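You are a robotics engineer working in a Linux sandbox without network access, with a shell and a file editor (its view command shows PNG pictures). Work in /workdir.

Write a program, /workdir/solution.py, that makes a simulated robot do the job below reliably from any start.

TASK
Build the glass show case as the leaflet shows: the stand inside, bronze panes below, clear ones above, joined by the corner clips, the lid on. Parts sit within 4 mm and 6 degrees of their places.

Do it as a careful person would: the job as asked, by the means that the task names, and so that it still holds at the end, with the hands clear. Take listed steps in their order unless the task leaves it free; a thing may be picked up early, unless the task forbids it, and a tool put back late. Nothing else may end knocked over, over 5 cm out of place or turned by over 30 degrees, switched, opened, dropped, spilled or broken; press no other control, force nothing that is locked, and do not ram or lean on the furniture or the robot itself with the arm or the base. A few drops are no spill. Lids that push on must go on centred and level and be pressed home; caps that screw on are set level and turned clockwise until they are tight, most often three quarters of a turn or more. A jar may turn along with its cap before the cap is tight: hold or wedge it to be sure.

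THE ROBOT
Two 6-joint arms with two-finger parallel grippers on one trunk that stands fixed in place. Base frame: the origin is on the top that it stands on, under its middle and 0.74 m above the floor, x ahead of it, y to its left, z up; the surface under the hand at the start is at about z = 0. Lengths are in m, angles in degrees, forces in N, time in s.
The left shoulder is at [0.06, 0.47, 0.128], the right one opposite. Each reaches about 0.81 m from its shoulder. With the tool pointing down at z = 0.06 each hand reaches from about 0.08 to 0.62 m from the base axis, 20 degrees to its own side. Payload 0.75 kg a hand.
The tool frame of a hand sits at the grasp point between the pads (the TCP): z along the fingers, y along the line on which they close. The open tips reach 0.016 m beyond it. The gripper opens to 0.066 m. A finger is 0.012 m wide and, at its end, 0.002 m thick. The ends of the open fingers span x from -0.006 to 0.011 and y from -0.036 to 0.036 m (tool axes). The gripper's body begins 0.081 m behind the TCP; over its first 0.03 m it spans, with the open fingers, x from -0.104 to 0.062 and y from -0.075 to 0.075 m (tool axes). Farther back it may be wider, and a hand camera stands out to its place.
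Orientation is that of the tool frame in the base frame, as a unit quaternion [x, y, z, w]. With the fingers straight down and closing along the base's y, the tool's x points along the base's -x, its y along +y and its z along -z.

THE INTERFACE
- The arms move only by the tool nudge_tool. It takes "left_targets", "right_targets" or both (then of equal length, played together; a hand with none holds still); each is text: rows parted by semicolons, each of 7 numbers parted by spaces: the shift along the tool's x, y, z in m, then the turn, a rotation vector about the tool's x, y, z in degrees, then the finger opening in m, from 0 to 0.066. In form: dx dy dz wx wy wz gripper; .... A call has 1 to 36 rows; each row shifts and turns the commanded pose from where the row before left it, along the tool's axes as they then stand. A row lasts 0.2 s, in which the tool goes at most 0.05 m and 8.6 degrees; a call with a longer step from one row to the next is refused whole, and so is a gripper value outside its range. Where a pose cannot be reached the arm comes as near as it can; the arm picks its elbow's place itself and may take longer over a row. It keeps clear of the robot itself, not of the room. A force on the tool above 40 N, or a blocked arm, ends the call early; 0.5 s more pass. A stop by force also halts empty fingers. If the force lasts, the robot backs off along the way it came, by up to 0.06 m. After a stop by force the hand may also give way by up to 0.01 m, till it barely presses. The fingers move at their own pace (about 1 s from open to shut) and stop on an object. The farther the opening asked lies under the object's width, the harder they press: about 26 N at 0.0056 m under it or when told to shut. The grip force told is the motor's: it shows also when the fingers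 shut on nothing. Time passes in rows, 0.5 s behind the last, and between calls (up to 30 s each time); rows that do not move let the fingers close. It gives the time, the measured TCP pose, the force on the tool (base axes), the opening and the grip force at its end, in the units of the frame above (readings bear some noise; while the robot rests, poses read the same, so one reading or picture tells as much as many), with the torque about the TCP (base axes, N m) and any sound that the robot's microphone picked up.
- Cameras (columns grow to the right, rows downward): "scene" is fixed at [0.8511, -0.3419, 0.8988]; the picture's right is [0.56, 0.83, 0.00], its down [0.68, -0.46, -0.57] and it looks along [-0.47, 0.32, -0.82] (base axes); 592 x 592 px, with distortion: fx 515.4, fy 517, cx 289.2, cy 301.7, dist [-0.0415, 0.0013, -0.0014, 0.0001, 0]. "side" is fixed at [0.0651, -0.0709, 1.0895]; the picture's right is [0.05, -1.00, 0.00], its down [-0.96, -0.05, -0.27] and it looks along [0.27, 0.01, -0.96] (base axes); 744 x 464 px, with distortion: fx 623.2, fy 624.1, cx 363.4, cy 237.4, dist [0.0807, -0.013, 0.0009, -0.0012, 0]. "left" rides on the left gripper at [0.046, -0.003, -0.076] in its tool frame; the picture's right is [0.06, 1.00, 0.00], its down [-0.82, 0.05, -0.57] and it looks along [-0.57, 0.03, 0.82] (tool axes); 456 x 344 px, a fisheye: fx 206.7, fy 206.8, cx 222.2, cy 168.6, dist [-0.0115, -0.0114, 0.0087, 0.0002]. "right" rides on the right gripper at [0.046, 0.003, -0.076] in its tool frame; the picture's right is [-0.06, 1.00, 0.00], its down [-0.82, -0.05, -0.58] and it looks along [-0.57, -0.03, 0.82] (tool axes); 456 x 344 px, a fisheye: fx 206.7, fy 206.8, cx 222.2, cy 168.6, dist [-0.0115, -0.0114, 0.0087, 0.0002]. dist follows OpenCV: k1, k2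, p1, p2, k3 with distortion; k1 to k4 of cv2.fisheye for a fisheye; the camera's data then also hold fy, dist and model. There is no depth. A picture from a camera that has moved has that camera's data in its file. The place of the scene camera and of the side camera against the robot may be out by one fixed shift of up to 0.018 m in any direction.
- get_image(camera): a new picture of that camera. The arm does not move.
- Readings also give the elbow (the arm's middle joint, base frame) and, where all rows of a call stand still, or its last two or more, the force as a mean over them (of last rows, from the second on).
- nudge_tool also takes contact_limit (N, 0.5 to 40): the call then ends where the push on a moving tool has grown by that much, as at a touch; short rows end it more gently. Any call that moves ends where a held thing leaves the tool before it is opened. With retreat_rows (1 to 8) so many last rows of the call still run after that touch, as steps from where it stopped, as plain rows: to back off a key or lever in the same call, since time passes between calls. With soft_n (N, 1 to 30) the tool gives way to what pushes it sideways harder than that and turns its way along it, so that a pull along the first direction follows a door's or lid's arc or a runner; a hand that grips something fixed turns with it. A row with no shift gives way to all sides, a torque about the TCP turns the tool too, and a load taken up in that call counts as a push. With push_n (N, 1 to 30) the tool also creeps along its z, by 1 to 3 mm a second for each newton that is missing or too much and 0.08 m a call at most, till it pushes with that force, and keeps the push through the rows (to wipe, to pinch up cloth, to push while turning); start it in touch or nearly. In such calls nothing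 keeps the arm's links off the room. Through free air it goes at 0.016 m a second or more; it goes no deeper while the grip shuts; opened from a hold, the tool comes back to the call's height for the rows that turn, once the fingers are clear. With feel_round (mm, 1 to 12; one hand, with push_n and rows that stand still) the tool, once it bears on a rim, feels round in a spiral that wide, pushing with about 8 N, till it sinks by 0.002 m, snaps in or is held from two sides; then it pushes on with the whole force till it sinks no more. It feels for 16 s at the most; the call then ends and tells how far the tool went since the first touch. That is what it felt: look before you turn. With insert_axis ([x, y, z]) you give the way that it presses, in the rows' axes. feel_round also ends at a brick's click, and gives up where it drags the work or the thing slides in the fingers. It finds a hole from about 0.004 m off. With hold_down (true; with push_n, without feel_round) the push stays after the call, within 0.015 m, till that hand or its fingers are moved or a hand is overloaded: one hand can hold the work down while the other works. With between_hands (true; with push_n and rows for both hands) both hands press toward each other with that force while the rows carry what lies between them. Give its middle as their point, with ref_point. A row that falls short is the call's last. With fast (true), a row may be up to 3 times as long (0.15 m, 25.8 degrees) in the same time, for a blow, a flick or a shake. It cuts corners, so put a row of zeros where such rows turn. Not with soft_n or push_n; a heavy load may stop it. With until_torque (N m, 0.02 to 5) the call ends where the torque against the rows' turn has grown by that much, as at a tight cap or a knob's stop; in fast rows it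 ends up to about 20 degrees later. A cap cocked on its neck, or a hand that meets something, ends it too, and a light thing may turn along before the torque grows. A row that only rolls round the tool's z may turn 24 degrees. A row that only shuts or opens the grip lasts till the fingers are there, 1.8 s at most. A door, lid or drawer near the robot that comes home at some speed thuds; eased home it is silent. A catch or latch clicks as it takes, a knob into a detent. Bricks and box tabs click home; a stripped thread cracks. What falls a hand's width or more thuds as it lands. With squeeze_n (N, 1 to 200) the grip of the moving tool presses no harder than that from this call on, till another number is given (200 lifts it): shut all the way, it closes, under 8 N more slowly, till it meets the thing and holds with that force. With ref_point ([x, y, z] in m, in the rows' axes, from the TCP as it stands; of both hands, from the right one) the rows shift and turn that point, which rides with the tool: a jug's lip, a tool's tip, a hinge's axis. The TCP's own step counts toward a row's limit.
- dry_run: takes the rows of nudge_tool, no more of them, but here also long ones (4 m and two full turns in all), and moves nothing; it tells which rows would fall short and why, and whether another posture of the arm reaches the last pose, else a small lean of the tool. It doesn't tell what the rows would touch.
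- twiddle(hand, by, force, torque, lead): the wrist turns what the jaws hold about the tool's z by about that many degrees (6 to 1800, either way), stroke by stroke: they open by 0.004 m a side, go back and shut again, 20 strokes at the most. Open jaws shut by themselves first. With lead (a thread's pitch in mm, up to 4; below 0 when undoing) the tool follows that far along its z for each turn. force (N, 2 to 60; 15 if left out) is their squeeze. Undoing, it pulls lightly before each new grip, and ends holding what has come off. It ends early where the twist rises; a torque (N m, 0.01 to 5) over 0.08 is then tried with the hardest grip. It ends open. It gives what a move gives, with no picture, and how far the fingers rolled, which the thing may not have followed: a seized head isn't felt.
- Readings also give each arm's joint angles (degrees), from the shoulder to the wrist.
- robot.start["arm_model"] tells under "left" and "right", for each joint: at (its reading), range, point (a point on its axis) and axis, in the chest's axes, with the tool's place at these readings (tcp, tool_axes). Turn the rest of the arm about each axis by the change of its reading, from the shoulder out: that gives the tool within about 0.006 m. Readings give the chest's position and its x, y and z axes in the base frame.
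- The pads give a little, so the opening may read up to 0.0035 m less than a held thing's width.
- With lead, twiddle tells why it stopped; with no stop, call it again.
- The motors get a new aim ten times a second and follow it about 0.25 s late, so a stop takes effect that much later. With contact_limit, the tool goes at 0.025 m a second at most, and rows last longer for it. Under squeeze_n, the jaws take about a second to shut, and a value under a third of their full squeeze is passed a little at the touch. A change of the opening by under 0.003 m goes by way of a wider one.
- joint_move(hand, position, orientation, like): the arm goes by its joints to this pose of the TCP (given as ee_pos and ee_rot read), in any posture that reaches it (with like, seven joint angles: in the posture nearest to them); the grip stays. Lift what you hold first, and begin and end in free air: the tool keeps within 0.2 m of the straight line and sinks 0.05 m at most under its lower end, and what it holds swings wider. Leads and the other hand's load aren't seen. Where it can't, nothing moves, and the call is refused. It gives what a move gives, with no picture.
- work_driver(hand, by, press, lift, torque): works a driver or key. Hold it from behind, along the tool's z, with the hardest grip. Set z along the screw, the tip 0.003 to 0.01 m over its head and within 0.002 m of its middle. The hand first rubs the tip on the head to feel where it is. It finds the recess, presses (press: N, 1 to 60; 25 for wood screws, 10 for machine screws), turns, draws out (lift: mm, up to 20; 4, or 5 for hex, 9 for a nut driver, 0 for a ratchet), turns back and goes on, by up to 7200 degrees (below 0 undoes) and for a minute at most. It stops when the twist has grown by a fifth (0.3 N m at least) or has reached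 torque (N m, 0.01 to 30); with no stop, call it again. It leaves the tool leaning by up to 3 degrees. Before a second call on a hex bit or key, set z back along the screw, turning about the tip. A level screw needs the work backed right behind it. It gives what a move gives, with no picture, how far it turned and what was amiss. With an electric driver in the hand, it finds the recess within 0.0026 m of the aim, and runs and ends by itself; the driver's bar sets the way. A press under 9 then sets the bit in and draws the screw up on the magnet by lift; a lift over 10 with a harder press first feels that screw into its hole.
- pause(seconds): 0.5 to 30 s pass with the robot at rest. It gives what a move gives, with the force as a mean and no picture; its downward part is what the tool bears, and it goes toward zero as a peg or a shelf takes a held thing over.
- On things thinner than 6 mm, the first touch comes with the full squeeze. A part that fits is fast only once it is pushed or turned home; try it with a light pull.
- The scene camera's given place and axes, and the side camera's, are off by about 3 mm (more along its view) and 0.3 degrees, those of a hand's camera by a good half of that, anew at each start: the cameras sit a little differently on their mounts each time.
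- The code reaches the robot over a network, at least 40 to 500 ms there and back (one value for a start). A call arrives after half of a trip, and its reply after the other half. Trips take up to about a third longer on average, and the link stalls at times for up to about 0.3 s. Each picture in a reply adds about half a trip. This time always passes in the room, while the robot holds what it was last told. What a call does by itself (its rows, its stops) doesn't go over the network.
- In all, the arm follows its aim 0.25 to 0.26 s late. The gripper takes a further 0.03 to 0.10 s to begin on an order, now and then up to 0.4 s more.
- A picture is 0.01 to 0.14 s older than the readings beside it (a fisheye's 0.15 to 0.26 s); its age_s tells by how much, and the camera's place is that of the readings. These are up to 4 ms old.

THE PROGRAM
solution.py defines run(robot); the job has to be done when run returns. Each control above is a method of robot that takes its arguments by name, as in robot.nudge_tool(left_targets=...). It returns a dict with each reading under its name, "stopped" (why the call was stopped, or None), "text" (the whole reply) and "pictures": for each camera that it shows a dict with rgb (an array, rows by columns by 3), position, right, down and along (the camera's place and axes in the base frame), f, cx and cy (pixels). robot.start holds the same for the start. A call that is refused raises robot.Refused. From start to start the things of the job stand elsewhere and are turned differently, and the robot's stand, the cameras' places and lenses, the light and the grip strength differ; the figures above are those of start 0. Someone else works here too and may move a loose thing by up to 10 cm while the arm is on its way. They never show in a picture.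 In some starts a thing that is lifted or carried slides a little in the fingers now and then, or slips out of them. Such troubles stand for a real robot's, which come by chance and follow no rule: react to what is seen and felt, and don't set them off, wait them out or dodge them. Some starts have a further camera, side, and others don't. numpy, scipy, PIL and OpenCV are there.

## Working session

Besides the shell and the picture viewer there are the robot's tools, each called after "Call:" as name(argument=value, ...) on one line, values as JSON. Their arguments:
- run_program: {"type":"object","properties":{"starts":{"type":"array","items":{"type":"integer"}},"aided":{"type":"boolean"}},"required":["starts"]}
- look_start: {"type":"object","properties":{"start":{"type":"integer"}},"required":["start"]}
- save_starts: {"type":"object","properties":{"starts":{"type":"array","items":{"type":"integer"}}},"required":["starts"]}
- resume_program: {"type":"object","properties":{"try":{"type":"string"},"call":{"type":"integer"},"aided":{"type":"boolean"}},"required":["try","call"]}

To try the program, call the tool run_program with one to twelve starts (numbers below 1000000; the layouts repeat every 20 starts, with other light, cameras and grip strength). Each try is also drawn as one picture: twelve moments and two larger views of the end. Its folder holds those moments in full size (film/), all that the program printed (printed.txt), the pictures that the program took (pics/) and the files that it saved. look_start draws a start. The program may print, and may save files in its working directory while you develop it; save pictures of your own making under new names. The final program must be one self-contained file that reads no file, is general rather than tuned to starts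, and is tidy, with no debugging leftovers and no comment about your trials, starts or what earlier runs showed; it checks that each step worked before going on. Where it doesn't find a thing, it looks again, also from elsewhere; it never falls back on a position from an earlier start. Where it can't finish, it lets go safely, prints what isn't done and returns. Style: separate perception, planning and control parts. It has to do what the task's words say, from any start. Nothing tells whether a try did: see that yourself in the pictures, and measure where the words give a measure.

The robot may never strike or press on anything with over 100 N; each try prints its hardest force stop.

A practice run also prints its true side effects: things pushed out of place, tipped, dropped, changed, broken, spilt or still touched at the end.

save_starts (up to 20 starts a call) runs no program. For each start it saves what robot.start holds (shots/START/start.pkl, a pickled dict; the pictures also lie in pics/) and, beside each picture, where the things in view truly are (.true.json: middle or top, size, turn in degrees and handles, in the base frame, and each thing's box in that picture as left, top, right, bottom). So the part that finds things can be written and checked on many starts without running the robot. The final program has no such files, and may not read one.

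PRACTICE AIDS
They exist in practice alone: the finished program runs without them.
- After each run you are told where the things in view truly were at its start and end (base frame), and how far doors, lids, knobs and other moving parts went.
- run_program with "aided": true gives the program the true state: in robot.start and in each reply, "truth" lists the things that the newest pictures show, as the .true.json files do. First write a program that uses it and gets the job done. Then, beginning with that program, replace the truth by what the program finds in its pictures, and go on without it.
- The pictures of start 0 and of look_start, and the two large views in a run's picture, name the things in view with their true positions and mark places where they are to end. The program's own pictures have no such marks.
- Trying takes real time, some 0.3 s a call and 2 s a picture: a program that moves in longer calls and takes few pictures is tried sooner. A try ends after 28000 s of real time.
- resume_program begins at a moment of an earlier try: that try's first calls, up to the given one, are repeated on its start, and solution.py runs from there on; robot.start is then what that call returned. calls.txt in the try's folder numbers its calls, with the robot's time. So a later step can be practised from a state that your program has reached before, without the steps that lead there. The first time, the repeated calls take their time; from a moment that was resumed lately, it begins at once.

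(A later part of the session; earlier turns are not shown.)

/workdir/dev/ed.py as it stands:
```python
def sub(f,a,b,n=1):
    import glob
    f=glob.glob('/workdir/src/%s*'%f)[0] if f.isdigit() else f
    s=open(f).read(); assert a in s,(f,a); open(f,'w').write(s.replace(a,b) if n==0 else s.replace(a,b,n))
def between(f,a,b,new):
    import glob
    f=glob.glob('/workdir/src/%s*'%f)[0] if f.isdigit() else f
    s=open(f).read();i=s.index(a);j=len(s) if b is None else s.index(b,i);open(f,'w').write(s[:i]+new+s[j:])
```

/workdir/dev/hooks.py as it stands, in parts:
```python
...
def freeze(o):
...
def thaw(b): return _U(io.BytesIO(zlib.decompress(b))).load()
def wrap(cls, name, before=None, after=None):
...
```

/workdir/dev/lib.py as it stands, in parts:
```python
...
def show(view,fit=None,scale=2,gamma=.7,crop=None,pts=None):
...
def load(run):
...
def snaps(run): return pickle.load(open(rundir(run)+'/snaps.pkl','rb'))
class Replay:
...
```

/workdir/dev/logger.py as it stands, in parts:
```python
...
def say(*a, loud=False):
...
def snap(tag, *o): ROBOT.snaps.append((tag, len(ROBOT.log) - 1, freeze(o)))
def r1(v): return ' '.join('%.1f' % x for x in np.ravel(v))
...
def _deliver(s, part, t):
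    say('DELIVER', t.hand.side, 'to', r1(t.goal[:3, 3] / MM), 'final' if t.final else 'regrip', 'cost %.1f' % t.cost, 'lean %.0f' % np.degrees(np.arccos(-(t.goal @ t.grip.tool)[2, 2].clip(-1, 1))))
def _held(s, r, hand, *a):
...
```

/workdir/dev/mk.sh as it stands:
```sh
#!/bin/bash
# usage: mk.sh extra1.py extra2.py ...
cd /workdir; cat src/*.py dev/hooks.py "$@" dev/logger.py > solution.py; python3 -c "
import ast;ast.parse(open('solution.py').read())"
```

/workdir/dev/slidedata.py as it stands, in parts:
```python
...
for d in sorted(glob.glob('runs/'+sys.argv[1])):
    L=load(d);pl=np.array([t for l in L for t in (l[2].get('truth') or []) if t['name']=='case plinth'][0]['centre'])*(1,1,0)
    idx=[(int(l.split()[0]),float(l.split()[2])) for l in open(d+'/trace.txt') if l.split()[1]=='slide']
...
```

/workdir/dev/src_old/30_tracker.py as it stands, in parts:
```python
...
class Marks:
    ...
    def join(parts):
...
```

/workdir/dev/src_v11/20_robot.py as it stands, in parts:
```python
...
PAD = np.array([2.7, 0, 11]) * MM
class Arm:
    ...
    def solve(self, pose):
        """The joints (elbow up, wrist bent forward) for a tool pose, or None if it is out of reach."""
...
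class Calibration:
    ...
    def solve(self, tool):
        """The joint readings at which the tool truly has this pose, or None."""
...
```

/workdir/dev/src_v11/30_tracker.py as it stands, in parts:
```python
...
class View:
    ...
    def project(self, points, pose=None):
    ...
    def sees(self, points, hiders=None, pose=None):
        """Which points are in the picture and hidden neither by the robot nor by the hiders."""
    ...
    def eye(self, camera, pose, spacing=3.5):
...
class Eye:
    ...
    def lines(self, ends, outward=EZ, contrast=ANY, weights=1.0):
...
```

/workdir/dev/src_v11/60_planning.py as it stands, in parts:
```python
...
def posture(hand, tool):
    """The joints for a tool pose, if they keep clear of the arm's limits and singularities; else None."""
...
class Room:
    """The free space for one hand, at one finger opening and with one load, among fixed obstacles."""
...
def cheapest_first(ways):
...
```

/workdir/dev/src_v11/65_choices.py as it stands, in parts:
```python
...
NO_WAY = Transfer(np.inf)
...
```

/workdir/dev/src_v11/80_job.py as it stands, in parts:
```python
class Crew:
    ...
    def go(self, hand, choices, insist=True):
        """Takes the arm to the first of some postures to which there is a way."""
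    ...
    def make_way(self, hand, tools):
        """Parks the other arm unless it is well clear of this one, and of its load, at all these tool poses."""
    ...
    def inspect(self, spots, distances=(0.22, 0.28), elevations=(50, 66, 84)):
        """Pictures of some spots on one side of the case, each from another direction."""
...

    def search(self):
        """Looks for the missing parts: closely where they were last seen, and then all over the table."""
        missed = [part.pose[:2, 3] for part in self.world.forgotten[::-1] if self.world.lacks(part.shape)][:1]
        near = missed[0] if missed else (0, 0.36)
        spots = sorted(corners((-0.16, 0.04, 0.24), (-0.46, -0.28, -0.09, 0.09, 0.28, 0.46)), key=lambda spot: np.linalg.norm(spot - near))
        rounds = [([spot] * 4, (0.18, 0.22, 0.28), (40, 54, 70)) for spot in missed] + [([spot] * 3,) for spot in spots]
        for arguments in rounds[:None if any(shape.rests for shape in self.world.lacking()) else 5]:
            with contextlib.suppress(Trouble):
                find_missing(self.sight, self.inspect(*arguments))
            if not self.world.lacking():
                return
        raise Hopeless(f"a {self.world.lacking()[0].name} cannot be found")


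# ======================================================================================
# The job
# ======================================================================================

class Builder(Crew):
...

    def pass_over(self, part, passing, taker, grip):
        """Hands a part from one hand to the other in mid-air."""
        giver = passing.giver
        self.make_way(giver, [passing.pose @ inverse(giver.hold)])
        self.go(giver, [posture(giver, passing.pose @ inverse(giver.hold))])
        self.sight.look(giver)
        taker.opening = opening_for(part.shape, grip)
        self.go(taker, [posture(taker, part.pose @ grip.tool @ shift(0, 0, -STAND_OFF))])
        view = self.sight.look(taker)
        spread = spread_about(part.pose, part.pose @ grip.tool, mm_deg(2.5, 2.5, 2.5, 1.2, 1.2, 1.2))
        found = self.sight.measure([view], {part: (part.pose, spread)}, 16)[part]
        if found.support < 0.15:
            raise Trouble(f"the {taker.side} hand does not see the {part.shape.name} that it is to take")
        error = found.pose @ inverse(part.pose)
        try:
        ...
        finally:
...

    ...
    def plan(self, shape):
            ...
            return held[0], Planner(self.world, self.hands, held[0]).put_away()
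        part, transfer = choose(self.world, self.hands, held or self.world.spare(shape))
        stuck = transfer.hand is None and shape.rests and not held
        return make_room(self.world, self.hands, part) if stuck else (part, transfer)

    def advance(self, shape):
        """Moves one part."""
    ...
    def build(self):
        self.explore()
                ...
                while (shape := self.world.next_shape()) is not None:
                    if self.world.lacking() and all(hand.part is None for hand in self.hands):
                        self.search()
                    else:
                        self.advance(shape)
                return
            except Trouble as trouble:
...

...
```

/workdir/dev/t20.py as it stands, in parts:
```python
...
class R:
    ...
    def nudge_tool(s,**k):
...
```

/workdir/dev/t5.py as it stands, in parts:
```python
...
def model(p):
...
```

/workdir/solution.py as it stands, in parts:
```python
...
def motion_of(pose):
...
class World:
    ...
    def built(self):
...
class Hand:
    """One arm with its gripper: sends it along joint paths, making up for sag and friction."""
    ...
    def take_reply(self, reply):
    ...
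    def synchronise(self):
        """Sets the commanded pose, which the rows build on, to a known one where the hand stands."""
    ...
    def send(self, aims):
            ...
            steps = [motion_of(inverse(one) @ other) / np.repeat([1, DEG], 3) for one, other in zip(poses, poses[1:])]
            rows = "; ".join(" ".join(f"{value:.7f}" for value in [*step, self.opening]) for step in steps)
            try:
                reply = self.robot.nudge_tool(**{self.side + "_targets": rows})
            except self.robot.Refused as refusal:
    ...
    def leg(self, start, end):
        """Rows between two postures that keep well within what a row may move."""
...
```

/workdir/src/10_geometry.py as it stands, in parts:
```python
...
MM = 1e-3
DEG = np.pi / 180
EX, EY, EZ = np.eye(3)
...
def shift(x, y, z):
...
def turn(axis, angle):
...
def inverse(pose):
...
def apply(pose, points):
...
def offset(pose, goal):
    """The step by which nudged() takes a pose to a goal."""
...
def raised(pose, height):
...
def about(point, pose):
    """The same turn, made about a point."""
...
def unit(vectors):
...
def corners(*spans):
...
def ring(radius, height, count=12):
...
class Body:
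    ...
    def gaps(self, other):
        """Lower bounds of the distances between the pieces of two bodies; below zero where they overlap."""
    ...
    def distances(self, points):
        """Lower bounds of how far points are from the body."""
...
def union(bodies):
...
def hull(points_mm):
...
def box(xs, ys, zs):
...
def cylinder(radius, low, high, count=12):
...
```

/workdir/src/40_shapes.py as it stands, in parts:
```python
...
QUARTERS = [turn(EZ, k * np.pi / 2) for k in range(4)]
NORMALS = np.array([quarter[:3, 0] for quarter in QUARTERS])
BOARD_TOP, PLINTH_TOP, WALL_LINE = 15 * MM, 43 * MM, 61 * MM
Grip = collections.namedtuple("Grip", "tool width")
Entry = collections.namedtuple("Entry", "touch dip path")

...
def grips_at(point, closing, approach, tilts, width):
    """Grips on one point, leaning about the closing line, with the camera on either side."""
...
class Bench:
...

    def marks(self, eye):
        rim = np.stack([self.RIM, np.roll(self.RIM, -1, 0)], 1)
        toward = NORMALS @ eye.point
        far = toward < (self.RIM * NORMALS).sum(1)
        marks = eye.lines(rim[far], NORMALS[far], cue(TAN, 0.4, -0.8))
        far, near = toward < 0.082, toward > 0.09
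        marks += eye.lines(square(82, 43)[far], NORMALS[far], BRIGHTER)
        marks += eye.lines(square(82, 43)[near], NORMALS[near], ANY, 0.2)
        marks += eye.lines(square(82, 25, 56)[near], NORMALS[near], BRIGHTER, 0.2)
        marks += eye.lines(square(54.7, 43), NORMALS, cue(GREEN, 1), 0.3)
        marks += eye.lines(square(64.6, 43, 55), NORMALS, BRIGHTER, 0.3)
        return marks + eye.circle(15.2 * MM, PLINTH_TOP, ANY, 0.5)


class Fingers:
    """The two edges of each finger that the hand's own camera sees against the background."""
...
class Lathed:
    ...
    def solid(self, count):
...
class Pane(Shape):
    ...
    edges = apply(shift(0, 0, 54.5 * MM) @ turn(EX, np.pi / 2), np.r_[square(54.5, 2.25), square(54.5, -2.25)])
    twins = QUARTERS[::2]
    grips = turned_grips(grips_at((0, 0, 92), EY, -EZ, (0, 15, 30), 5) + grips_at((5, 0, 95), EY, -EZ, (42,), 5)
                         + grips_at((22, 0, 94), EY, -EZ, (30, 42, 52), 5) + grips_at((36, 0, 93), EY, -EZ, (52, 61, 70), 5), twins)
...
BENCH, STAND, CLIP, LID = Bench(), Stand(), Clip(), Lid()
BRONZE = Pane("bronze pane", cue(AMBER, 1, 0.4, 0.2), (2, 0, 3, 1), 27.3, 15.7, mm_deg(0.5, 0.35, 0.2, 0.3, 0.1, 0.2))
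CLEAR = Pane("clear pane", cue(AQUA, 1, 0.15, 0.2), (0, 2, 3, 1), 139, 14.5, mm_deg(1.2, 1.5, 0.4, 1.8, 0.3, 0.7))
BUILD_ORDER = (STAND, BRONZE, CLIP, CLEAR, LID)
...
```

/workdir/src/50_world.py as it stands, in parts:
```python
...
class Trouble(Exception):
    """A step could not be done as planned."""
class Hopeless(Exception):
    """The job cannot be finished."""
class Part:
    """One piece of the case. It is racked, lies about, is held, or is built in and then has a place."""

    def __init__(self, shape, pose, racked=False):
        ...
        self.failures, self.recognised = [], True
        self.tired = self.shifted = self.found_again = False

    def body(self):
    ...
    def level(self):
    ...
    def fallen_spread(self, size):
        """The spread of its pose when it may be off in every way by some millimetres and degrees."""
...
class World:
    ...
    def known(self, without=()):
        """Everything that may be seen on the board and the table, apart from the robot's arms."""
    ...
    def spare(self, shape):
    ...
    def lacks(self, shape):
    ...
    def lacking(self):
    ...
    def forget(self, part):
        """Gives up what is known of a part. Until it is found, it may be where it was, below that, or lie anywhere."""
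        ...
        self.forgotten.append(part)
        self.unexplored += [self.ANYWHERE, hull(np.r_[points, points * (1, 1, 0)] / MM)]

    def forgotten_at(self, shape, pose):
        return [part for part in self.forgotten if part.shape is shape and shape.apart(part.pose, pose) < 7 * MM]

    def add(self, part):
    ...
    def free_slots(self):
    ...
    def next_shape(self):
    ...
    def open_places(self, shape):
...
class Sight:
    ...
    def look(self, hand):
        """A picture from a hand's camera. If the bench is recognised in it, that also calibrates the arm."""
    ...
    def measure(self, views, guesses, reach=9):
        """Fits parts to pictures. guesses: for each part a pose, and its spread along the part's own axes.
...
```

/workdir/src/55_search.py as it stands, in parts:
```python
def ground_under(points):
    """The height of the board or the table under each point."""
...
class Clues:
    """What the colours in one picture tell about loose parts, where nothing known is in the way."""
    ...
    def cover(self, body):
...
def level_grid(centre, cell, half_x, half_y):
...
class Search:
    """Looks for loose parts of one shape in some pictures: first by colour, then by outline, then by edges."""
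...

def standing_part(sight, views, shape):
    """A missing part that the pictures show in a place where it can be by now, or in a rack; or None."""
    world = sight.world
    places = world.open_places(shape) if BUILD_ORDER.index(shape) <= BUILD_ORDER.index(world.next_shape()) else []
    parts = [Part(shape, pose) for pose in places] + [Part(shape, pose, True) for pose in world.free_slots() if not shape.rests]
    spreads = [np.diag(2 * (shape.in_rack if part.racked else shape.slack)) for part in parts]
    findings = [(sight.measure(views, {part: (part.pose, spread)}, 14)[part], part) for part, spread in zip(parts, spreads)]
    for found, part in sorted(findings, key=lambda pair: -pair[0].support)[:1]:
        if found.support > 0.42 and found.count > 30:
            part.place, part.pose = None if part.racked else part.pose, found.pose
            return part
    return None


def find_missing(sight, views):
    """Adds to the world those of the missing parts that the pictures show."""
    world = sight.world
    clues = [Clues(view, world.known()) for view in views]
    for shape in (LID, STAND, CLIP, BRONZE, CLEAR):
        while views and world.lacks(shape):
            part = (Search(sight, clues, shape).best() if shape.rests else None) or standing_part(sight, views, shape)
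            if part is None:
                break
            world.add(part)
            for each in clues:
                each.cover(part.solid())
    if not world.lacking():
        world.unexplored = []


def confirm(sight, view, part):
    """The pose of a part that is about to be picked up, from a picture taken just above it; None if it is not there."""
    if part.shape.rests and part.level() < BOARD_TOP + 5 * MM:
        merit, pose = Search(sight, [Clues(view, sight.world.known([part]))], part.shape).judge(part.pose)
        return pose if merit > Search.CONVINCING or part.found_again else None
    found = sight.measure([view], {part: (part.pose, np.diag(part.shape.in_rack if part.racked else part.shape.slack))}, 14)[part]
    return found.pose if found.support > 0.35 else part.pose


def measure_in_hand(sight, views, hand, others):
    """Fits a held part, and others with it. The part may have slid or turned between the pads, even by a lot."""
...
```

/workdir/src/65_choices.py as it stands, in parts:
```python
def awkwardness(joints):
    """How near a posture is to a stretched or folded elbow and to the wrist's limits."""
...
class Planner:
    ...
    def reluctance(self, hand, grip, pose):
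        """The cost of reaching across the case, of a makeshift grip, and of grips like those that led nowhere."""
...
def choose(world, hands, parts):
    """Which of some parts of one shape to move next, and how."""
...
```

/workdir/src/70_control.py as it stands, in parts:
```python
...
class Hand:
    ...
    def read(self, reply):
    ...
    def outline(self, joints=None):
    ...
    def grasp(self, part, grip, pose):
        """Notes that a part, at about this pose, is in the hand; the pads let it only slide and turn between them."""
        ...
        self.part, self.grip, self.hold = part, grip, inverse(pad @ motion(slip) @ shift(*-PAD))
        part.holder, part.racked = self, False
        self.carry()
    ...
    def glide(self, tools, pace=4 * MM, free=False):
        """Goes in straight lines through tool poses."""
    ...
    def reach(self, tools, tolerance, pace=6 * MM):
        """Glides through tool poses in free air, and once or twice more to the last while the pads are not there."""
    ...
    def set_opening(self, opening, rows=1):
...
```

```bash
cd /workdir; python3 - <<'E'
exec(open('dev/ed.py').read())
# ---- shapes
sub('40','''Entry = collections''','''Scoop = collections.namedtuple("Scoop", "cost grip tool opening way_in")
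Entry = collections''')
sub('40','''    def marks(self, eye):
        return eye.outline(eye.lines(self.edges, contrast=self.rim_contrast, weights=0.5), self.body)
''','''    def marks(self, eye):
        return eye.outline(eye.lines(self.edges, contrast=self.rim_contrast, weights=0.5), self.body)

    def apart(self, pose, other):
        return np.linalg.norm(self.body.at(pose).points[:, None] - self.body.at(other).points, axis=2).min(1).max()

    def scoops(self):
        """Ways to take a fallen pane by its edge. One finger passes under it; the hand may come at a slant from the +y side."""
        for along, depth, gap, slant in corners((-36, -18, 0, 18, 36), (15, 10), (6, 2.5), (0, 15, 30, 40)):
            opening, slanted = 18 + slant, about(np.array([0, -2.25, 109]) * MM, turn(EX, -slant * DEG))
            cost = (along / 50) ** 2 + 8 / depth + 2 / gap + (slant / 40) ** 2
            for grip in grips_at((along, 0, 109 - depth), EY, -EZ, (-40, -20, 0, 20, 40), 5):
                tool = slanted @ shift(0, (opening / 2 - 2.25 - gap) * MM, 0) @ grip.tool
                yield Scoop(cost + grip.tool[0, 2] ** 2, grip, tool, opening * MM, unit(tool[:3, 2] - EZ))
''')
sub('40','''    twins = QUARTERS[::2]
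''','''    middle = 54.5 * MM * EZ
    twins = QUARTERS[::2]
''')
# ---- world
sub('50',"self.tired = self.shifted = self.found_again = False","self.tired = self.shifted = self.found_again = self.fallen = False")
sub('50','''It is racked, lies about, is held, or is built in and then has a place.''','''It is racked, lies about, has fallen, is held, or is built in and then has a place.''')
sub('50','''        self.unexplored += [self.ANYWHERE, hull(np.r_[points, points * (1, 1, 0)] / MM)]
''','''        self.unexplored += [self.ANYWHERE, hull(np.r_[points, points * (1, 1, 0)] / MM)]
        if isinstance(part.shape, Pane):
            self.unexplored.append(cylinder(170, 0, 160).at(shift(*points.mean(0)[:2], 0)))
''')
sub('70',"part.holder, part.racked = self, False","part.holder, part.racked, part.fallen = self, False, False")
# ---- search
between('55',"def standing_part","def confirm",'''def standing_part(sight, views, shape):
    """A missing part that the pictures show in a place where it can be by now, or in a rack, with its support; or None."""
    world = sight.world
    places = world.open_places(shape) if BUILD_ORDER.index(shape) <= BUILD_ORDER.index(world.next_shape()) else []
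    parts = [Part(shape, pose) for pose in places] + [Part(shape, pose, True) for pose in world.free_slots() if not shape.rests]
    spreads = [np.diag(2 * (shape.in_rack if part.racked else shape.slack)) for part in parts]
    findings = [(sight.measure(views, {part: (part.pose, spread)}, 14)[part], part) for part, spread in zip(parts, spreads)]
    for found, part in sorted(findings, key=lambda pair: -pair[0].support)[:1]:
        if found.support > 0.42 and found.count > 30:
            part.place, part.pose = None if part.racked else part.pose, found.pose
            return part, found.support
    return None, 0


def missing_part(sight, clues, shape, spot):
    """A missing part of a shape that some pictures of a spot show, or None."""
    views = [each.view for each in clues]
    if shape.rests:
        return Search(sight, clues, shape).best() or standing_part(sight, views, shape)[0]
    standing, support = standing_part(sight, views, shape)
    fallen, rival = PaneSearch(sight, views, shape).best(spot)
    return fallen if standing is None or rival > support + 0.1 else standing


def find_missing(sight, views, spot=None):
    """Adds to the world those of the missing parts that the pictures show."""
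    world = sight.world
    clues = [Clues(view, world.known()) for view in views]
    for shape in (LID, STAND, CLIP, BRONZE, CLEAR):
        while len(views) > 1 and world.lacks(shape):
            part = missing_part(sight, clues, shape, spot)
            if part is None:
                break
            world.add(part)
            for each in clues:
                each.cover(part.solid())
    if not world.lacking():
        world.unexplored = []


''')
sub('55','''    if part.shape.rests and part.level() < BOARD_TOP + 5 * MM:''','''    if part.fallen:
        found = sight.measure([view], {part: (part.pose, part.fallen_spread(2))}, 14)[part]
        return found.pose if found.support > 0.25 else None
    if part.shape.rests and part.level() < BOARD_TOP + 5 * MM:''')
E
cat > src/57_fallen.py <<'E'
class Lines:
    """The edges in one picture: for each pixel, how plain an edge is there, and the plane through the eye in which it lies."""

    def __init__(self, view):
        self.view, logs = view, np.log(view.smooth + 10)
        dx, dy = (cv2.Sobel(logs, -1, *order) / 8 for order in ((1, 0), (0, 1)))
        doubled = cv2.GaussianBlur(np.dstack([(dx * dx - dy * dy).mean(-1), (2 * dx * dy).mean(-1)]), (0, 0), 1)
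        strength, angle = np.linalg.norm(doubled, axis=-1), np.arctan2(doubled[..., 1], doubled[..., 0]) / 2
        pixels = np.stack(np.meshgrid(*map(np.arange, view.size)), -1)
        rays = view.rays(pixels)
        self.normals = unit(np.cross(rays, view.rays(pixels + np.dstack([-np.sin(angle), np.cos(angle)]))))
        self.seen = np.array([view.sees(view.pose[:3, 3] + 0.2 * row) for row in rays])
        self.weights = self.seen * strength / (strength + 0.03 ** 2)

    def at(self, points):
        columns, rows = np.moveaxis(np.clip(np.rint(self.view.project(points)), 0, self.view.size - 1).astype(int), -1, 0)
        return self.seen[rows, columns], self.weights[rows, columns], self.normals[rows, columns]


class PaneSearch:
    """Looks for a fallen pane, however it lies: finds bits of edges on which the pictures agree, and lays squares through them."""

    CELL, RANGE, SIDE = 2.5 * MM, 0.22, 109 * MM
    CORE = box((-50, 50), (-0.1, 0.1), (4.5, 104.5))
    CONVINCING = 0.38

    def __init__(self, sight, views, shape):
        self.sight, self.views, self.shape = sight, views, shape
        self.lines, self.known = [Lines(view) for view in views], sight.world.known()
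        self.taken = union([BENCH.ground, BENCH.fittings] + [hull(part.body().points / MM) for part in sight.world.parts])

    def agreement(self, points, directions=0):
        """The share of the pictures that show edges through points, in these directions or in any."""
        total, count = 0, 1
        for seen, weights, normals in (lines.at(points) for lines in self.lines):
            total, count = total + weights * np.exp(-((normals * directions).sum(-1) / 0.12) ** 2), count + seen
        return total / count

    def bits(self, spot):
        """The plainest bits of edges about a spot that belong to nothing known, as points and directions."""
        half, kept = int(self.RANGE / self.CELL), []
        for height in np.arange(2 * MM, 0.26, self.CELL):
            points = level_grid(np.r_[spot, height], self.CELL, half, half).reshape(-1, 3)
            points = points[self.agreement(points) > 0.4]
            points = points[(self.known.distances(points) > 3 * MM) & (height > ground_under(points) + MM)]
            normals = [lines.at(points)[2] for lines in self.lines]
            directions = unit([np.cross(one, other) for one, other in itertools.combinations(normals, 2)])
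            scores = self.agreement(points, directions)
            kept.append(np.c_[points, directions[scores.argmax(0), np.arange(len(points))], scores.max(0)])
        kept = np.concatenate(kept)
        kept = kept[np.argsort(-kept[:, 6])]
        firsts = np.sort(np.unique(np.floor(kept[:, :3] / (6 * MM)), axis=0, return_index=True)[1])[:1500]
        return kept[firsts, :3], kept[firsts, 3:6]

    def squares(self, points, directions):
        """The poses of the panes that have two of the bits on neighbouring sides."""
        one, other = np.nonzero(np.triu(np.abs(directions @ directions.T) < 0.1))
        normals = unit(np.cross(directions[one], directions[other]))
        axes = np.stack([directions[one], normals, np.cross(directions[one], normals)], -1)
        steps = np.einsum("ni,nij->nj", points[other] - points[one], axes)
        good = (np.abs(steps[:, 1]) < 2.5 * MM) & (np.abs(np.abs(steps[:, ::2]) - 0.06) < 0.052).all(1)
        axes, steps, poses = axes[good], steps[good], np.tile(np.eye(4), (good.sum(), 1, 1))
        poses[:, :3, 3] = points[one[good]] + axes[..., 0] * (steps[:, :1] - np.sign(steps[:, :1]) * self.SIDE / 2)
        poses[:, :3, :3] = axes * np.c_[np.ones(len(axes)), np.sign(steps[:, [2, 2]])][:, None]
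        return poses

    def likeness(self, poses):
        """How plainly the pictures show all four sides of panes."""
        ends = self.shape.edges[:4] * (1, 0, 1)
        marks = ends[:, :1] + np.linspace(0.08, 0.92, 8)[:, None] * np.diff(ends, axis=1)
        points = np.einsum("nij,smj->nsmi", poses[:, :3, :3], marks) + poses[:, None, None, :3, 3]
        return np.sqrt(self.agreement(points, unit(points[:, :, -1:] - points[:, :, :1])).mean(-1)).mean(-1)

    def is_possible(self, pose):
        """Whether a pane could lie so: on something but not in it, and not just where a known pane is."""
        twin = any(self.shape.apart(pose, other.pose) < 14 * MM for other in self.sight.world.parts if isinstance(other.shape, Pane))
        return not twin and -3 * MM < self.CORE.at(pose).gaps(self.taken).min() < 12 * MM

    def best(self, spot):
        """The likeliest pane about a spot with its support; or None."""
        poses, parts = self.squares(*self.bits(spot)), []
        for pose in filter(self.is_possible, poses[np.argsort(-self.likeness(poses))[:3000]]):
            if len(parts) < 8 and all(self.shape.apart(pose, other.pose) > 8 * MM for other in parts):
                parts.append(Part(self.shape, pose))
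        findings = [(self.sight.measure(self.views, {part: (part.pose, part.fallen_spread(3))}, 10)[part], part) for part in parts]
        for found, part in sorted(findings, key=lambda pair: -pair[0].support):
            if found.support > self.CONVINCING and self.is_possible(found.pose):
                part.pose, part.fallen = found.pose, True
                return part, found.support
        return None, 0


E
cat > src/67_salvage.py <<'E'
Rescue = collections.namedtuple("Rescue", "cost hand scoop edge way_out")
Drag = collections.namedtuple("Drag", "hand start end")


class Salvage(Planner):
    """Chooses how to get a fallen pane back into a hand."""

    RUN_UP = 26 * MM

    def edges(self, pose):
        """A pane's pose described with each of its edges as the top one, and with its y upward."""
        upward = pose @ QUARTERS[2 * int(pose[2, 1] < 0)]
        return [upward @ about(self.shape.middle, turn(EY, k * np.pi / 2)) for k in range(4)]

    def run_up(self, scoop):
        """The tool's pose, in the pane's frame, from which a finger sets out to pass under the edge."""
        return shift(*-self.RUN_UP * scoop.way_in) @ scoop.tool

    def approaches(self, pose):
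        """The scoops for which there is room at a pane in this pose, the best first."""
        ways = []
        for hand, edge, scoop in itertools.product(self.hands, self.edges(pose), list(self.shape.scoops())):
            tools = [edge @ scoop.tool, edge @ self.run_up(scoop)]
            postures = [posture(hand, tool) for tool in tools if tool[2, 2] < 0.1]
            if postures and all(joints is not None for joints in postures):
                clearance = min(map(Room(hand, self.obstacles, scoop.opening).clearance, postures))
                if clearance > 0.5 * MM:
                    ways.append(Rescue(scoop.cost + awkwardness(postures[0]) + 2 * MM / clearance, hand, scoop, edge, None))
        return cheapest_first(ways)

    def way_out(self, rescue):
        """The tool pose at which the gripped pane hangs free, after a straight pull upward or along its face; or None."""
        hand, tool, hold = rescue.hand, rescue.edge @ rescue.scoop.tool, inverse(rescue.scoop.grip.tool)
        room = Room(hand, self.obstacles, 0.01)
        for direction in (EZ, unit(EZ + rescue.edge[:3, 2]), rescue.edge[:3, 2]):
            for distance in np.arange(0.02, 0.17, 0.015):
                step = shift(*distance * direction)
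                as_it_lies, as_held = (self.shape.body.at(step @ pose).gaps(self.obstacles).min() for pose in (rescue.edge, tool @ hold))
                joints = posture(hand, step @ tool)
                if joints is None or room.clearance(joints) < 0 or max(as_it_lies, as_held) < -3 * MM:
                    break
                if as_held > 18 * MM:
                    return step @ tool
        return None

    def rescue(self, pose):
        """The best way to take a pane in this pose so that it can then be built in or racked; or None."""
        goals, ways = self.world.open_places(self.shape) + self.world.free_slots(), []
        for way in self.approaches(pose)[:60]:
            onward = self.best([(self.reluctance(way.hand, way.scoop.grip, np.eye(4)), way.hand, way.scoop.grip)], goals, True)
            ways.append(way._replace(cost=way.cost + 0.3 * min(onward.cost, 20), way_out=self.way_out(way)))
        return next((way for way in cheapest_first(ways) if way.way_out is not None), None)

    def slides(self):
        """The steps by which a level pane can be slid until something stops it or it juts well out over the board's edge."""
        middle, steps = apply(self.part.pose, self.shape.middle), []
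        for direction in ring(1, 0, 16):
            step = np.zeros(3)
            while (ground_under(middle + step + 0.005 * direction + 0.024 * NORMALS).all() and np.linalg.norm(step) < 0.25
                   and self.shape.body.at(shift(*step + 0.012 * direction + 3 * MM * EZ) @ self.part.pose).gaps(self.obstacles).min() > 0):
                step = step + 0.005 * direction
            steps.append(step)
        return sorted((step for step in steps if np.linalg.norm(step) > 0.012), key=np.linalg.norm)

    def drag(self):
        """A way to slide a level pane, with the fingertips on it, to where it can be taken; or None."""
        middle = apply(self.part.pose, self.shape.middle)
        tips = [shift(*middle) @ turn(EZ, yaw * DEG) @ turn(EY, (180 - lean) * DEG) @ shift(0, 0, -18.7 * MM)
                for lean in (0, 25) for yaw in range(0, 360, 30)]
        for step in self.slides() if abs(self.part.pose[2, 1]) > 0.9 else ():
            ways = []
            for hand, tool in itertools.product(self.hands, tips):
                room = Room(hand, self.obstacles, 0.03)
                path = [posture(hand, raised(shift(*share * step) @ tool, height)) for share in (0, 0.5, 1) for height in (0, 0.03)]
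                if all(joints is not None and room.clearance(joints) > 2 * MM for joints in path):
                    ways.append((max(map(awkwardness, path)) + tool[2, 2], Drag(hand, tool, shift(*step) @ tool)))
            if ways and self.rescue(shift(*step) @ self.part.pose) is not None:
                return cheapest_first(ways)[0][1]
        return None


E
python3 - <<'E'
exec(open('/workdir/dev/ed.py').read())
between('80',"    def search(self):","# =====",'''    def search(self):
        """Looks for the missing parts: closely where they were last seen, and then all over the table."""
        missed = [part.body().points.mean(0)[:2] for part in self.world.forgotten[::-1] if self.world.lacks(part.shape)][:1]
        near, pane = missed[0] if missed else (0, 0.36), isinstance(self.world.lacking()[0], Pane)
        spots = sorted(corners((-0.16, 0.04, 0.24), (-0.46, -0.28, -0.09, 0.09, 0.28, 0.46)), key=lambda spot: np.linalg.norm(spot - near))
        if pane:
            rounds = [([spot] * 6, (0.22, 0.28, 0.34), (40, 54, 70)) for spot in missed + spots[:4]]
        else:
            rounds = [([spot] * 4, (0.18, 0.22, 0.28), (40, 54, 70)) for spot in missed] + [([spot] * 3,) for spot in spots]
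        for arguments in rounds:
            with contextlib.suppress(Trouble):
                find_missing(self.sight, self.inspect(*arguments), arguments[0][0])
            if not self.world.lacking():
                return
        raise Hopeless(f"a {self.world.lacking()[0].name} cannot be found")


''')
sub('80','''    def pass_over(self''','''    def scoop_up(self, part, rescue, run_up):
        """Takes a fallen pane by an edge. It comes to lie along the pads as it is lifted."""
        hand, scoop = rescue.hand, rescue.scoop
        hand.opening, part.pose = scoop.opening, rescue.edge
        self.make_way(hand, [part.pose @ run_up, rescue.way_out])
        self.go(hand, [posture(hand, raised(part.pose @ run_up, height)) for height in (8 * MM, 0)])
        pose = confirm(self.sight, self.sight.look(hand), part)
        if pose is None:
            raise Trouble(f"the {part.shape.name} is not where it was")
        hand.reach([pose @ run_up], MM)
        hand.glide([pose @ scoop.tool], 3 * MM)
        hand.set_opening(0, 2)
        if hand.width < 2 * MM:
            hand.set_opening(scoop.opening)
            hand.glide([pose @ run_up])
            raise Trouble(f"the fingers missed the {part.shape.name}")
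        hand.grasp(part, scoop.grip, hand.tool() @ inverse(scoop.grip.tool))
        hand.glide([rescue.way_out])

    def slide_along(self, drag):
        """Sets the fingertips on a pane that lies flat, and slides it."""
        hand, press = drag.hand, -5 * MM
        hand.opening = 0.03
        self.make_way(hand, [drag.start, drag.end])
        self.go(hand, [posture(hand, raised(drag.start, 0.03))])
        hand.glide([raised(drag.start, press), raised(drag.end, press)])
        hand.glide([raised(hand.tool(), 0.03)])

    def salvage(self, part):
        """Picks a fallen pane up, or else slides it to where that can be done; tells whether there was a way."""
        salvage = Salvage(self.world, self.hands, part)
        rescue = salvage.rescue(part.pose)
        drag = None if rescue else salvage.drag()
        if rescue is None and drag is None:
            return False
        try:
            if rescue:
                self.scoop_up(part, rescue, salvage.run_up(rescue.scoop))
            else:
                self.slide_along(drag)
                part.pose = drag.end @ inverse(drag.start) @ part.pose
                raise Trouble(f"the {part.shape.name} had to be slid to where it can be taken")
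        finally:
            if part.holder is None:
                self.world.forget(part)
        return True

    def pass_over(self''')
sub('80','''                    if self.world.lacking() and all(hand.part is None for hand in self.hands):
                        self.search()
                    else:
                        self.advance(shape)
''','''                    free = all(hand.part is None for hand in self.hands)
                    if free and self.world.lacking():
                        self.search()
                    elif not (free and any(self.salvage(part) for part in self.world.spare(shape) if part.fallen)):
                        self.advance(shape)
''')
sub('80','''        part, transfer = choose(self.world, self.hands, held or self.world.spare(shape))
''','''        spare = [part for part in self.world.spare(shape) if not part.fallen]
        if not spare:
            return self.world.spare(shape)[0], NO_WAY
        part, transfer = choose(self.world, self.hands, held or spare)
''')
E
cat > dev/t22.py <<'E'
exec(open('dev/lib.py').read())
def _ps(s,d): s.__dict__.update({'fallen':False,**d})
Part.__setstate__=_ps
L=load('26:493');S={i:b for tag,i,b in snaps('26:493') if tag=='look'}
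V=[]
for i in range(61,73,2):
    ROBOT=Replay(L,i-1);sight,hand=thaw(S[i-1]);v=sight.look(hand);V.append(v)
spot=sight.world.forgotten[0].pose[:2,3]
t=time.time()
wrap(Sight,'measure',None,lambda s,r,*a:[print('meas %.2f %d'%(f.support,f.count),apply(f.pose,(0,0,.0545))/MM,f.pose[:3,1]) for f in r.values()])
find_missing(sight,V,spot);print(time.time()-t)
p=sight.world.parts[-1];print(p.fallen,p.pose)
sal=Salvage(sight.world,sight.hands,p);A=sal.approaches(p.pose);print(len(A),time.time()-t)
def desc(w):
    tool=w.edge@w.scoop.tool
    return '%.1f %s pad %s z %s open %.0f grip %s joints %s'%(w.cost,w.hand.side,(apply(tool,PAD)/MM).round(),tool[:3,2],w.scoop.opening/MM,(apply(w.scoop.grip.tool,PAD)/MM).round(),np.degrees(w.hand.model.solve(tool)).round())
for w in A[:10]: print(desc(w))
r=sal.rescue(p.pose);print(desc(r),offset(r.edge@r.scoop.tool,r.way_out)/MM,time.time()-t)
pickle.dump(freeze((sight,p)),open('dev/f493.pkl','wb'))
E
python3 dev/t22.py
```

```text
meas 0.14 99 [ -0.03 -60.7   81.68] [-0. -1.  0.]
meas 0.11 159 [ 0.19 60.73 81.86] [0. 1. 0.]
meas 0.14 87 [61.28 -0.27 81.84] [ 1.   -0.   -0.01]
meas 0.08 107 [-61.54   0.09  81.84] [-1.  0. -0.]
meas 0.20 196 [  5.75 171.69  69.47] [-1.   -0.01  0.02]
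meas 0.54 260 [ -9.45 138.4   35.51] [ 0.02 -0.09 -1.  ]
meas 0.54 256 [ -9.53 138.15  35.23] [ 0.01 -0.08 -1.  ]
meas 0.54 263 [ -9.4  138.41  35.74] [-0.02  0.08  1.  ]
meas 0.54 259 [ -9.49 138.19  35.3 ] [-0.02  0.08  1.  ]
meas 0.53 262 [ -9.42 138.53  35.78] [ 0.02 -0.09 -1.  ]
meas 0.54 258 [ -9.56 138.25  35.25] [ 0.02 -0.09 -1.  ]
meas 0.54 260 [ -9.52 138.18  35.38] [ 0.02 -0.08 -1.  ]
meas 0.53 268 [ -9.25 139.2   36.58] [ 0.03 -0.09 -1.  ]
37.04438304901123
True [[-1.   -0.02 -0.   -0.01]
 [-0.    0.08  1.    0.08]
 [-0.02  1.   -0.08  0.04]
 [ 0.    0.    0.    1.  ]]
20 44.816810846328735
2.6 left pad [-45. 139.  46.] z [ 0.87 -0.04 -0.48] open 48 grip [ 0.  0. 99.] joints [-94.  24. 116.  66.  70. 130.]
2.7 left pad [-40. 139.  44.] z [ 0.87 -0.04 -0.48] open 48 grip [ 0.  0. 94.] joints [-93.  24. 116.  66.  70. 130.]
2.9 left pad [-46. 139.  43.] z [ 0.87 -0.04 -0.48] open 48 grip [ 0.  0. 99.] joints [-94.  25. 116.  66.  70. 130.]
2.9 left pad [-45. 157.  45.] z [ 0.87 -0.04 -0.48] open 48 grip [-18.   0.  99.] joints [-94.  22. 120.  66.  70. 128.]
3.2 left pad [-39. 139.  46.] z [ 0.78 -0.05 -0.63] open 58 grip [ 0.  0. 99.] joints [-90.  19. 116.  59.  62. 139.]
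3.3 left pad [-39. 121.  48.] z [ 0.73 -0.39 -0.56] open 58 grip [18.  0. 99.] joints [-88.  14. 129.  85.  47. 119.]
3.5 left pad [-39. 139.  46.] z [ 0.73 -0.39 -0.56] open 58 grip [ 0.  0. 99.] joints [-88.  12. 133.  87.  47. 116.]
3.5 left pad [-39. 139.  46.] z [ 0.73 -0.39 -0.56] open 58 grip [ 0.  0. 99.] joints [-88.  12. 131.  86.  47. -63.]
3.6 left pad [-39. 121.  48.] z [ 0.73 -0.39 -0.56] open 58 grip [18.  0. 99.] joints [-88.  15. 127.  84.  47. -60.]
3.8 left pad [-42. 121.  45.] z [ 0.73 -0.39 -0.56] open 58 grip [18.  0. 99.] joints [-88.  15. 129.  85.  47. 118.]
2.6 left pad [-45. 139.  46.] z [ 0.87 -0.04 -0.48] open 48 grip [ 0.  0. 99.] joints [-94.  24. 116.  66.  70. 130.] [  0.   0. 155.   0.   0.   0.] 51.01345205307007
```

```bash
cd /workdir; python3 - <<'E'
exec(open('/workdir/dev/ed.py').read())
between('67',"    def way_out(self","    def rescue",'''    def way_out(self, rescue):
        """The nearest tool pose at which the gripped pane hangs free, after a straight pull upward or along its face; or None."""
        hand, tool, hold = rescue.hand, rescue.edge @ rescue.scoop.tool, inverse(rescue.scoop.grip.tool)
        room, ways = Room(hand, self.obstacles, 0.01), []
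        for direction in (EZ, unit(2 * EZ + rescue.edge[:3, 2]), unit(EZ + 2 * rescue.edge[:3, 2]), rescue.edge[:3, 2]):
            for distance in np.arange(0.02, 0.18, 0.015):
                step = shift(*distance * direction)
                as_it_lies, as_held = (self.shape.body.at(step @ pose).gaps(self.obstacles).min() for pose in (rescue.edge, tool @ hold))
                joints = posture(hand, step @ tool)
                if joints is None or room.clearance(joints) < 0 or max(as_it_lies, as_held) < -3 * MM:
                    break
                if as_held > 18 * MM:
                    ways.append((distance, step @ tool))
        return cheapest_first(ways)[0][1] if ways else None

''')
E
cat > dev/drops.py <<'E'
DROP = dict(n=0, seen=set())
def _arm_drop(s, hand, place):
    if 'rng' not in DROP:
        DROP['rng'] = np.random.default_rng(int(abs(np.asarray(ROBOT.start['pictures']['scene']['rgb'], float).sum())) % 100000)
        DROP['kind'] = PLAN[int(DROP['rng'].integers(len(PLAN)))]; say('DROPPLAN', DROP['kind'], loud=True)
    name, which, stop = DROP['kind']; p = hand.part
    k = len([q for q in s.world.built() if q.shape is p.shape])
    if p.shape.name == name and k in which and k not in DROP['seen']:
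        DROP['seen'].add(k); hand.drop_row = int(DROP['rng'].integers(3, 13))
wrap(Builder, 'approach', _arm_drop)
_send = Hand.send
def _dsend(self, aims):
    row = getattr(self, 'drop_row', None)
    if row is None: return _send(self, aims)
    self.drop_row = None; row = min(row, len(aims) - 3); aims = aims[:row + 4]
    aims = [each for before, aim in zip([self.aim] + aims, aims) for each in self.leg(before, aim, (0.048, 8.3 * DEG))]
    poses = [self.arm.tool(aim) for aim in [self.aim] + aims]
    steps = [motion_of(inverse(one) @ other) / np.repeat([1, DEG], 3) for one, other in zip(poses, poses[1:])]
    rows = "; ".join(" ".join(f"{value:.7f}" for value in [*step, 0 if k < row else self.width + .008]) for k, step in enumerate(steps))
    r = self.robot.nudge_tool(**{self.side + "_targets": rows}); self.aim = aims[-1]; self.take_reply(r)
    if r['stopped']: self.synchronise()
    say('DROPPED', self.part.shape.name, 'row', row, loud=True)
    self.set_opening(0, 2)
    raise Trouble('forced drop did not register')
Hand.send = _dsend
def _stop(s, shape):
    if 'kind' in DROP and shape.name == DROP['kind'][2]: raise Hopeless('dev stop')
wrap(Builder, 'advance', _stop)
def _truepane(p):
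    pl = np.array([t for l in ROBOT.log for t in (l[2].get('truth') or []) if t['name'] == 'case plinth'][0]['centre']) * (1, 1, 0)
    T = [t for l in ROBOT.log[-12:] for t in (l[2].get('truth') or []) if t['name'] == p.shape.name][::-1]; c = apply(p.pose, p.shape.middle)
    t = min(T, key=lambda t: np.linalg.norm(np.array(t['centre']) - pl - c))
    return 'at %s tilt %.0f err %s truetilt %s' % (r1(c / MM), np.degrees(np.arcsin(abs(p.pose[2, 1]))), r1((c - np.array(t['centre']) + pl) / MM), t.get('tilt'))
wrap(PaneSearch, 'best', lambda s, spot: snap('panesearch', s.sight, s.views, s.shape, spot), lambda s, r, spot: say('PANESEARCH', len(s.views), *(('none',) if r[0] is None else ('%.2f' % r[1], _truepane(r[0]))), loud=True))
wrap(Builder, 'salvage', lambda s, p: snap('salvage', s, p), lambda s, r, p: say('SALVAGED' if r else 'NO SALVAGE', loud=True))
wrap(Builder, 'scoop_up', lambda s, p, w, run: say('SCOOP', w.hand.side, 'cost %.1f' % w.cost, 'pad', r1(apply(w.edge @ w.scoop.tool, PAD) / MM), 'slant %.0f' % (w.scoop.opening / MM - 18), 'grip', r1(apply(w.scoop.grip.tool, PAD) / MM), loud=True))
wrap(Builder, 'slide_along', lambda s, d: say('DRAG', d.hand.side, r1(offset(d.start, d.end)[:2] / MM), loud=True))
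E
cat > dev/plan1.py <<'E'
PLAN = [('bronze pane', (0, 1, 2, 3), 'clip')] * 2 + [('clear pane', (0, 1), 'lid')]
E
python3 - <<'E'
exec(open('/workdir/dev/ed.py').read())
sub('/workdir/dev/mk.sh','"$@" dev/logger.py','dev/logger.py "$@"')
E
bash dev/mk.sh dev/plan1.py dev/drops.py; python3 -m pyflakes solution.py 2>&1 | head; rm -rf dev/src_v12; cp -r src dev/src_v12
```

```text
python3.13: No module named pyflakes
```

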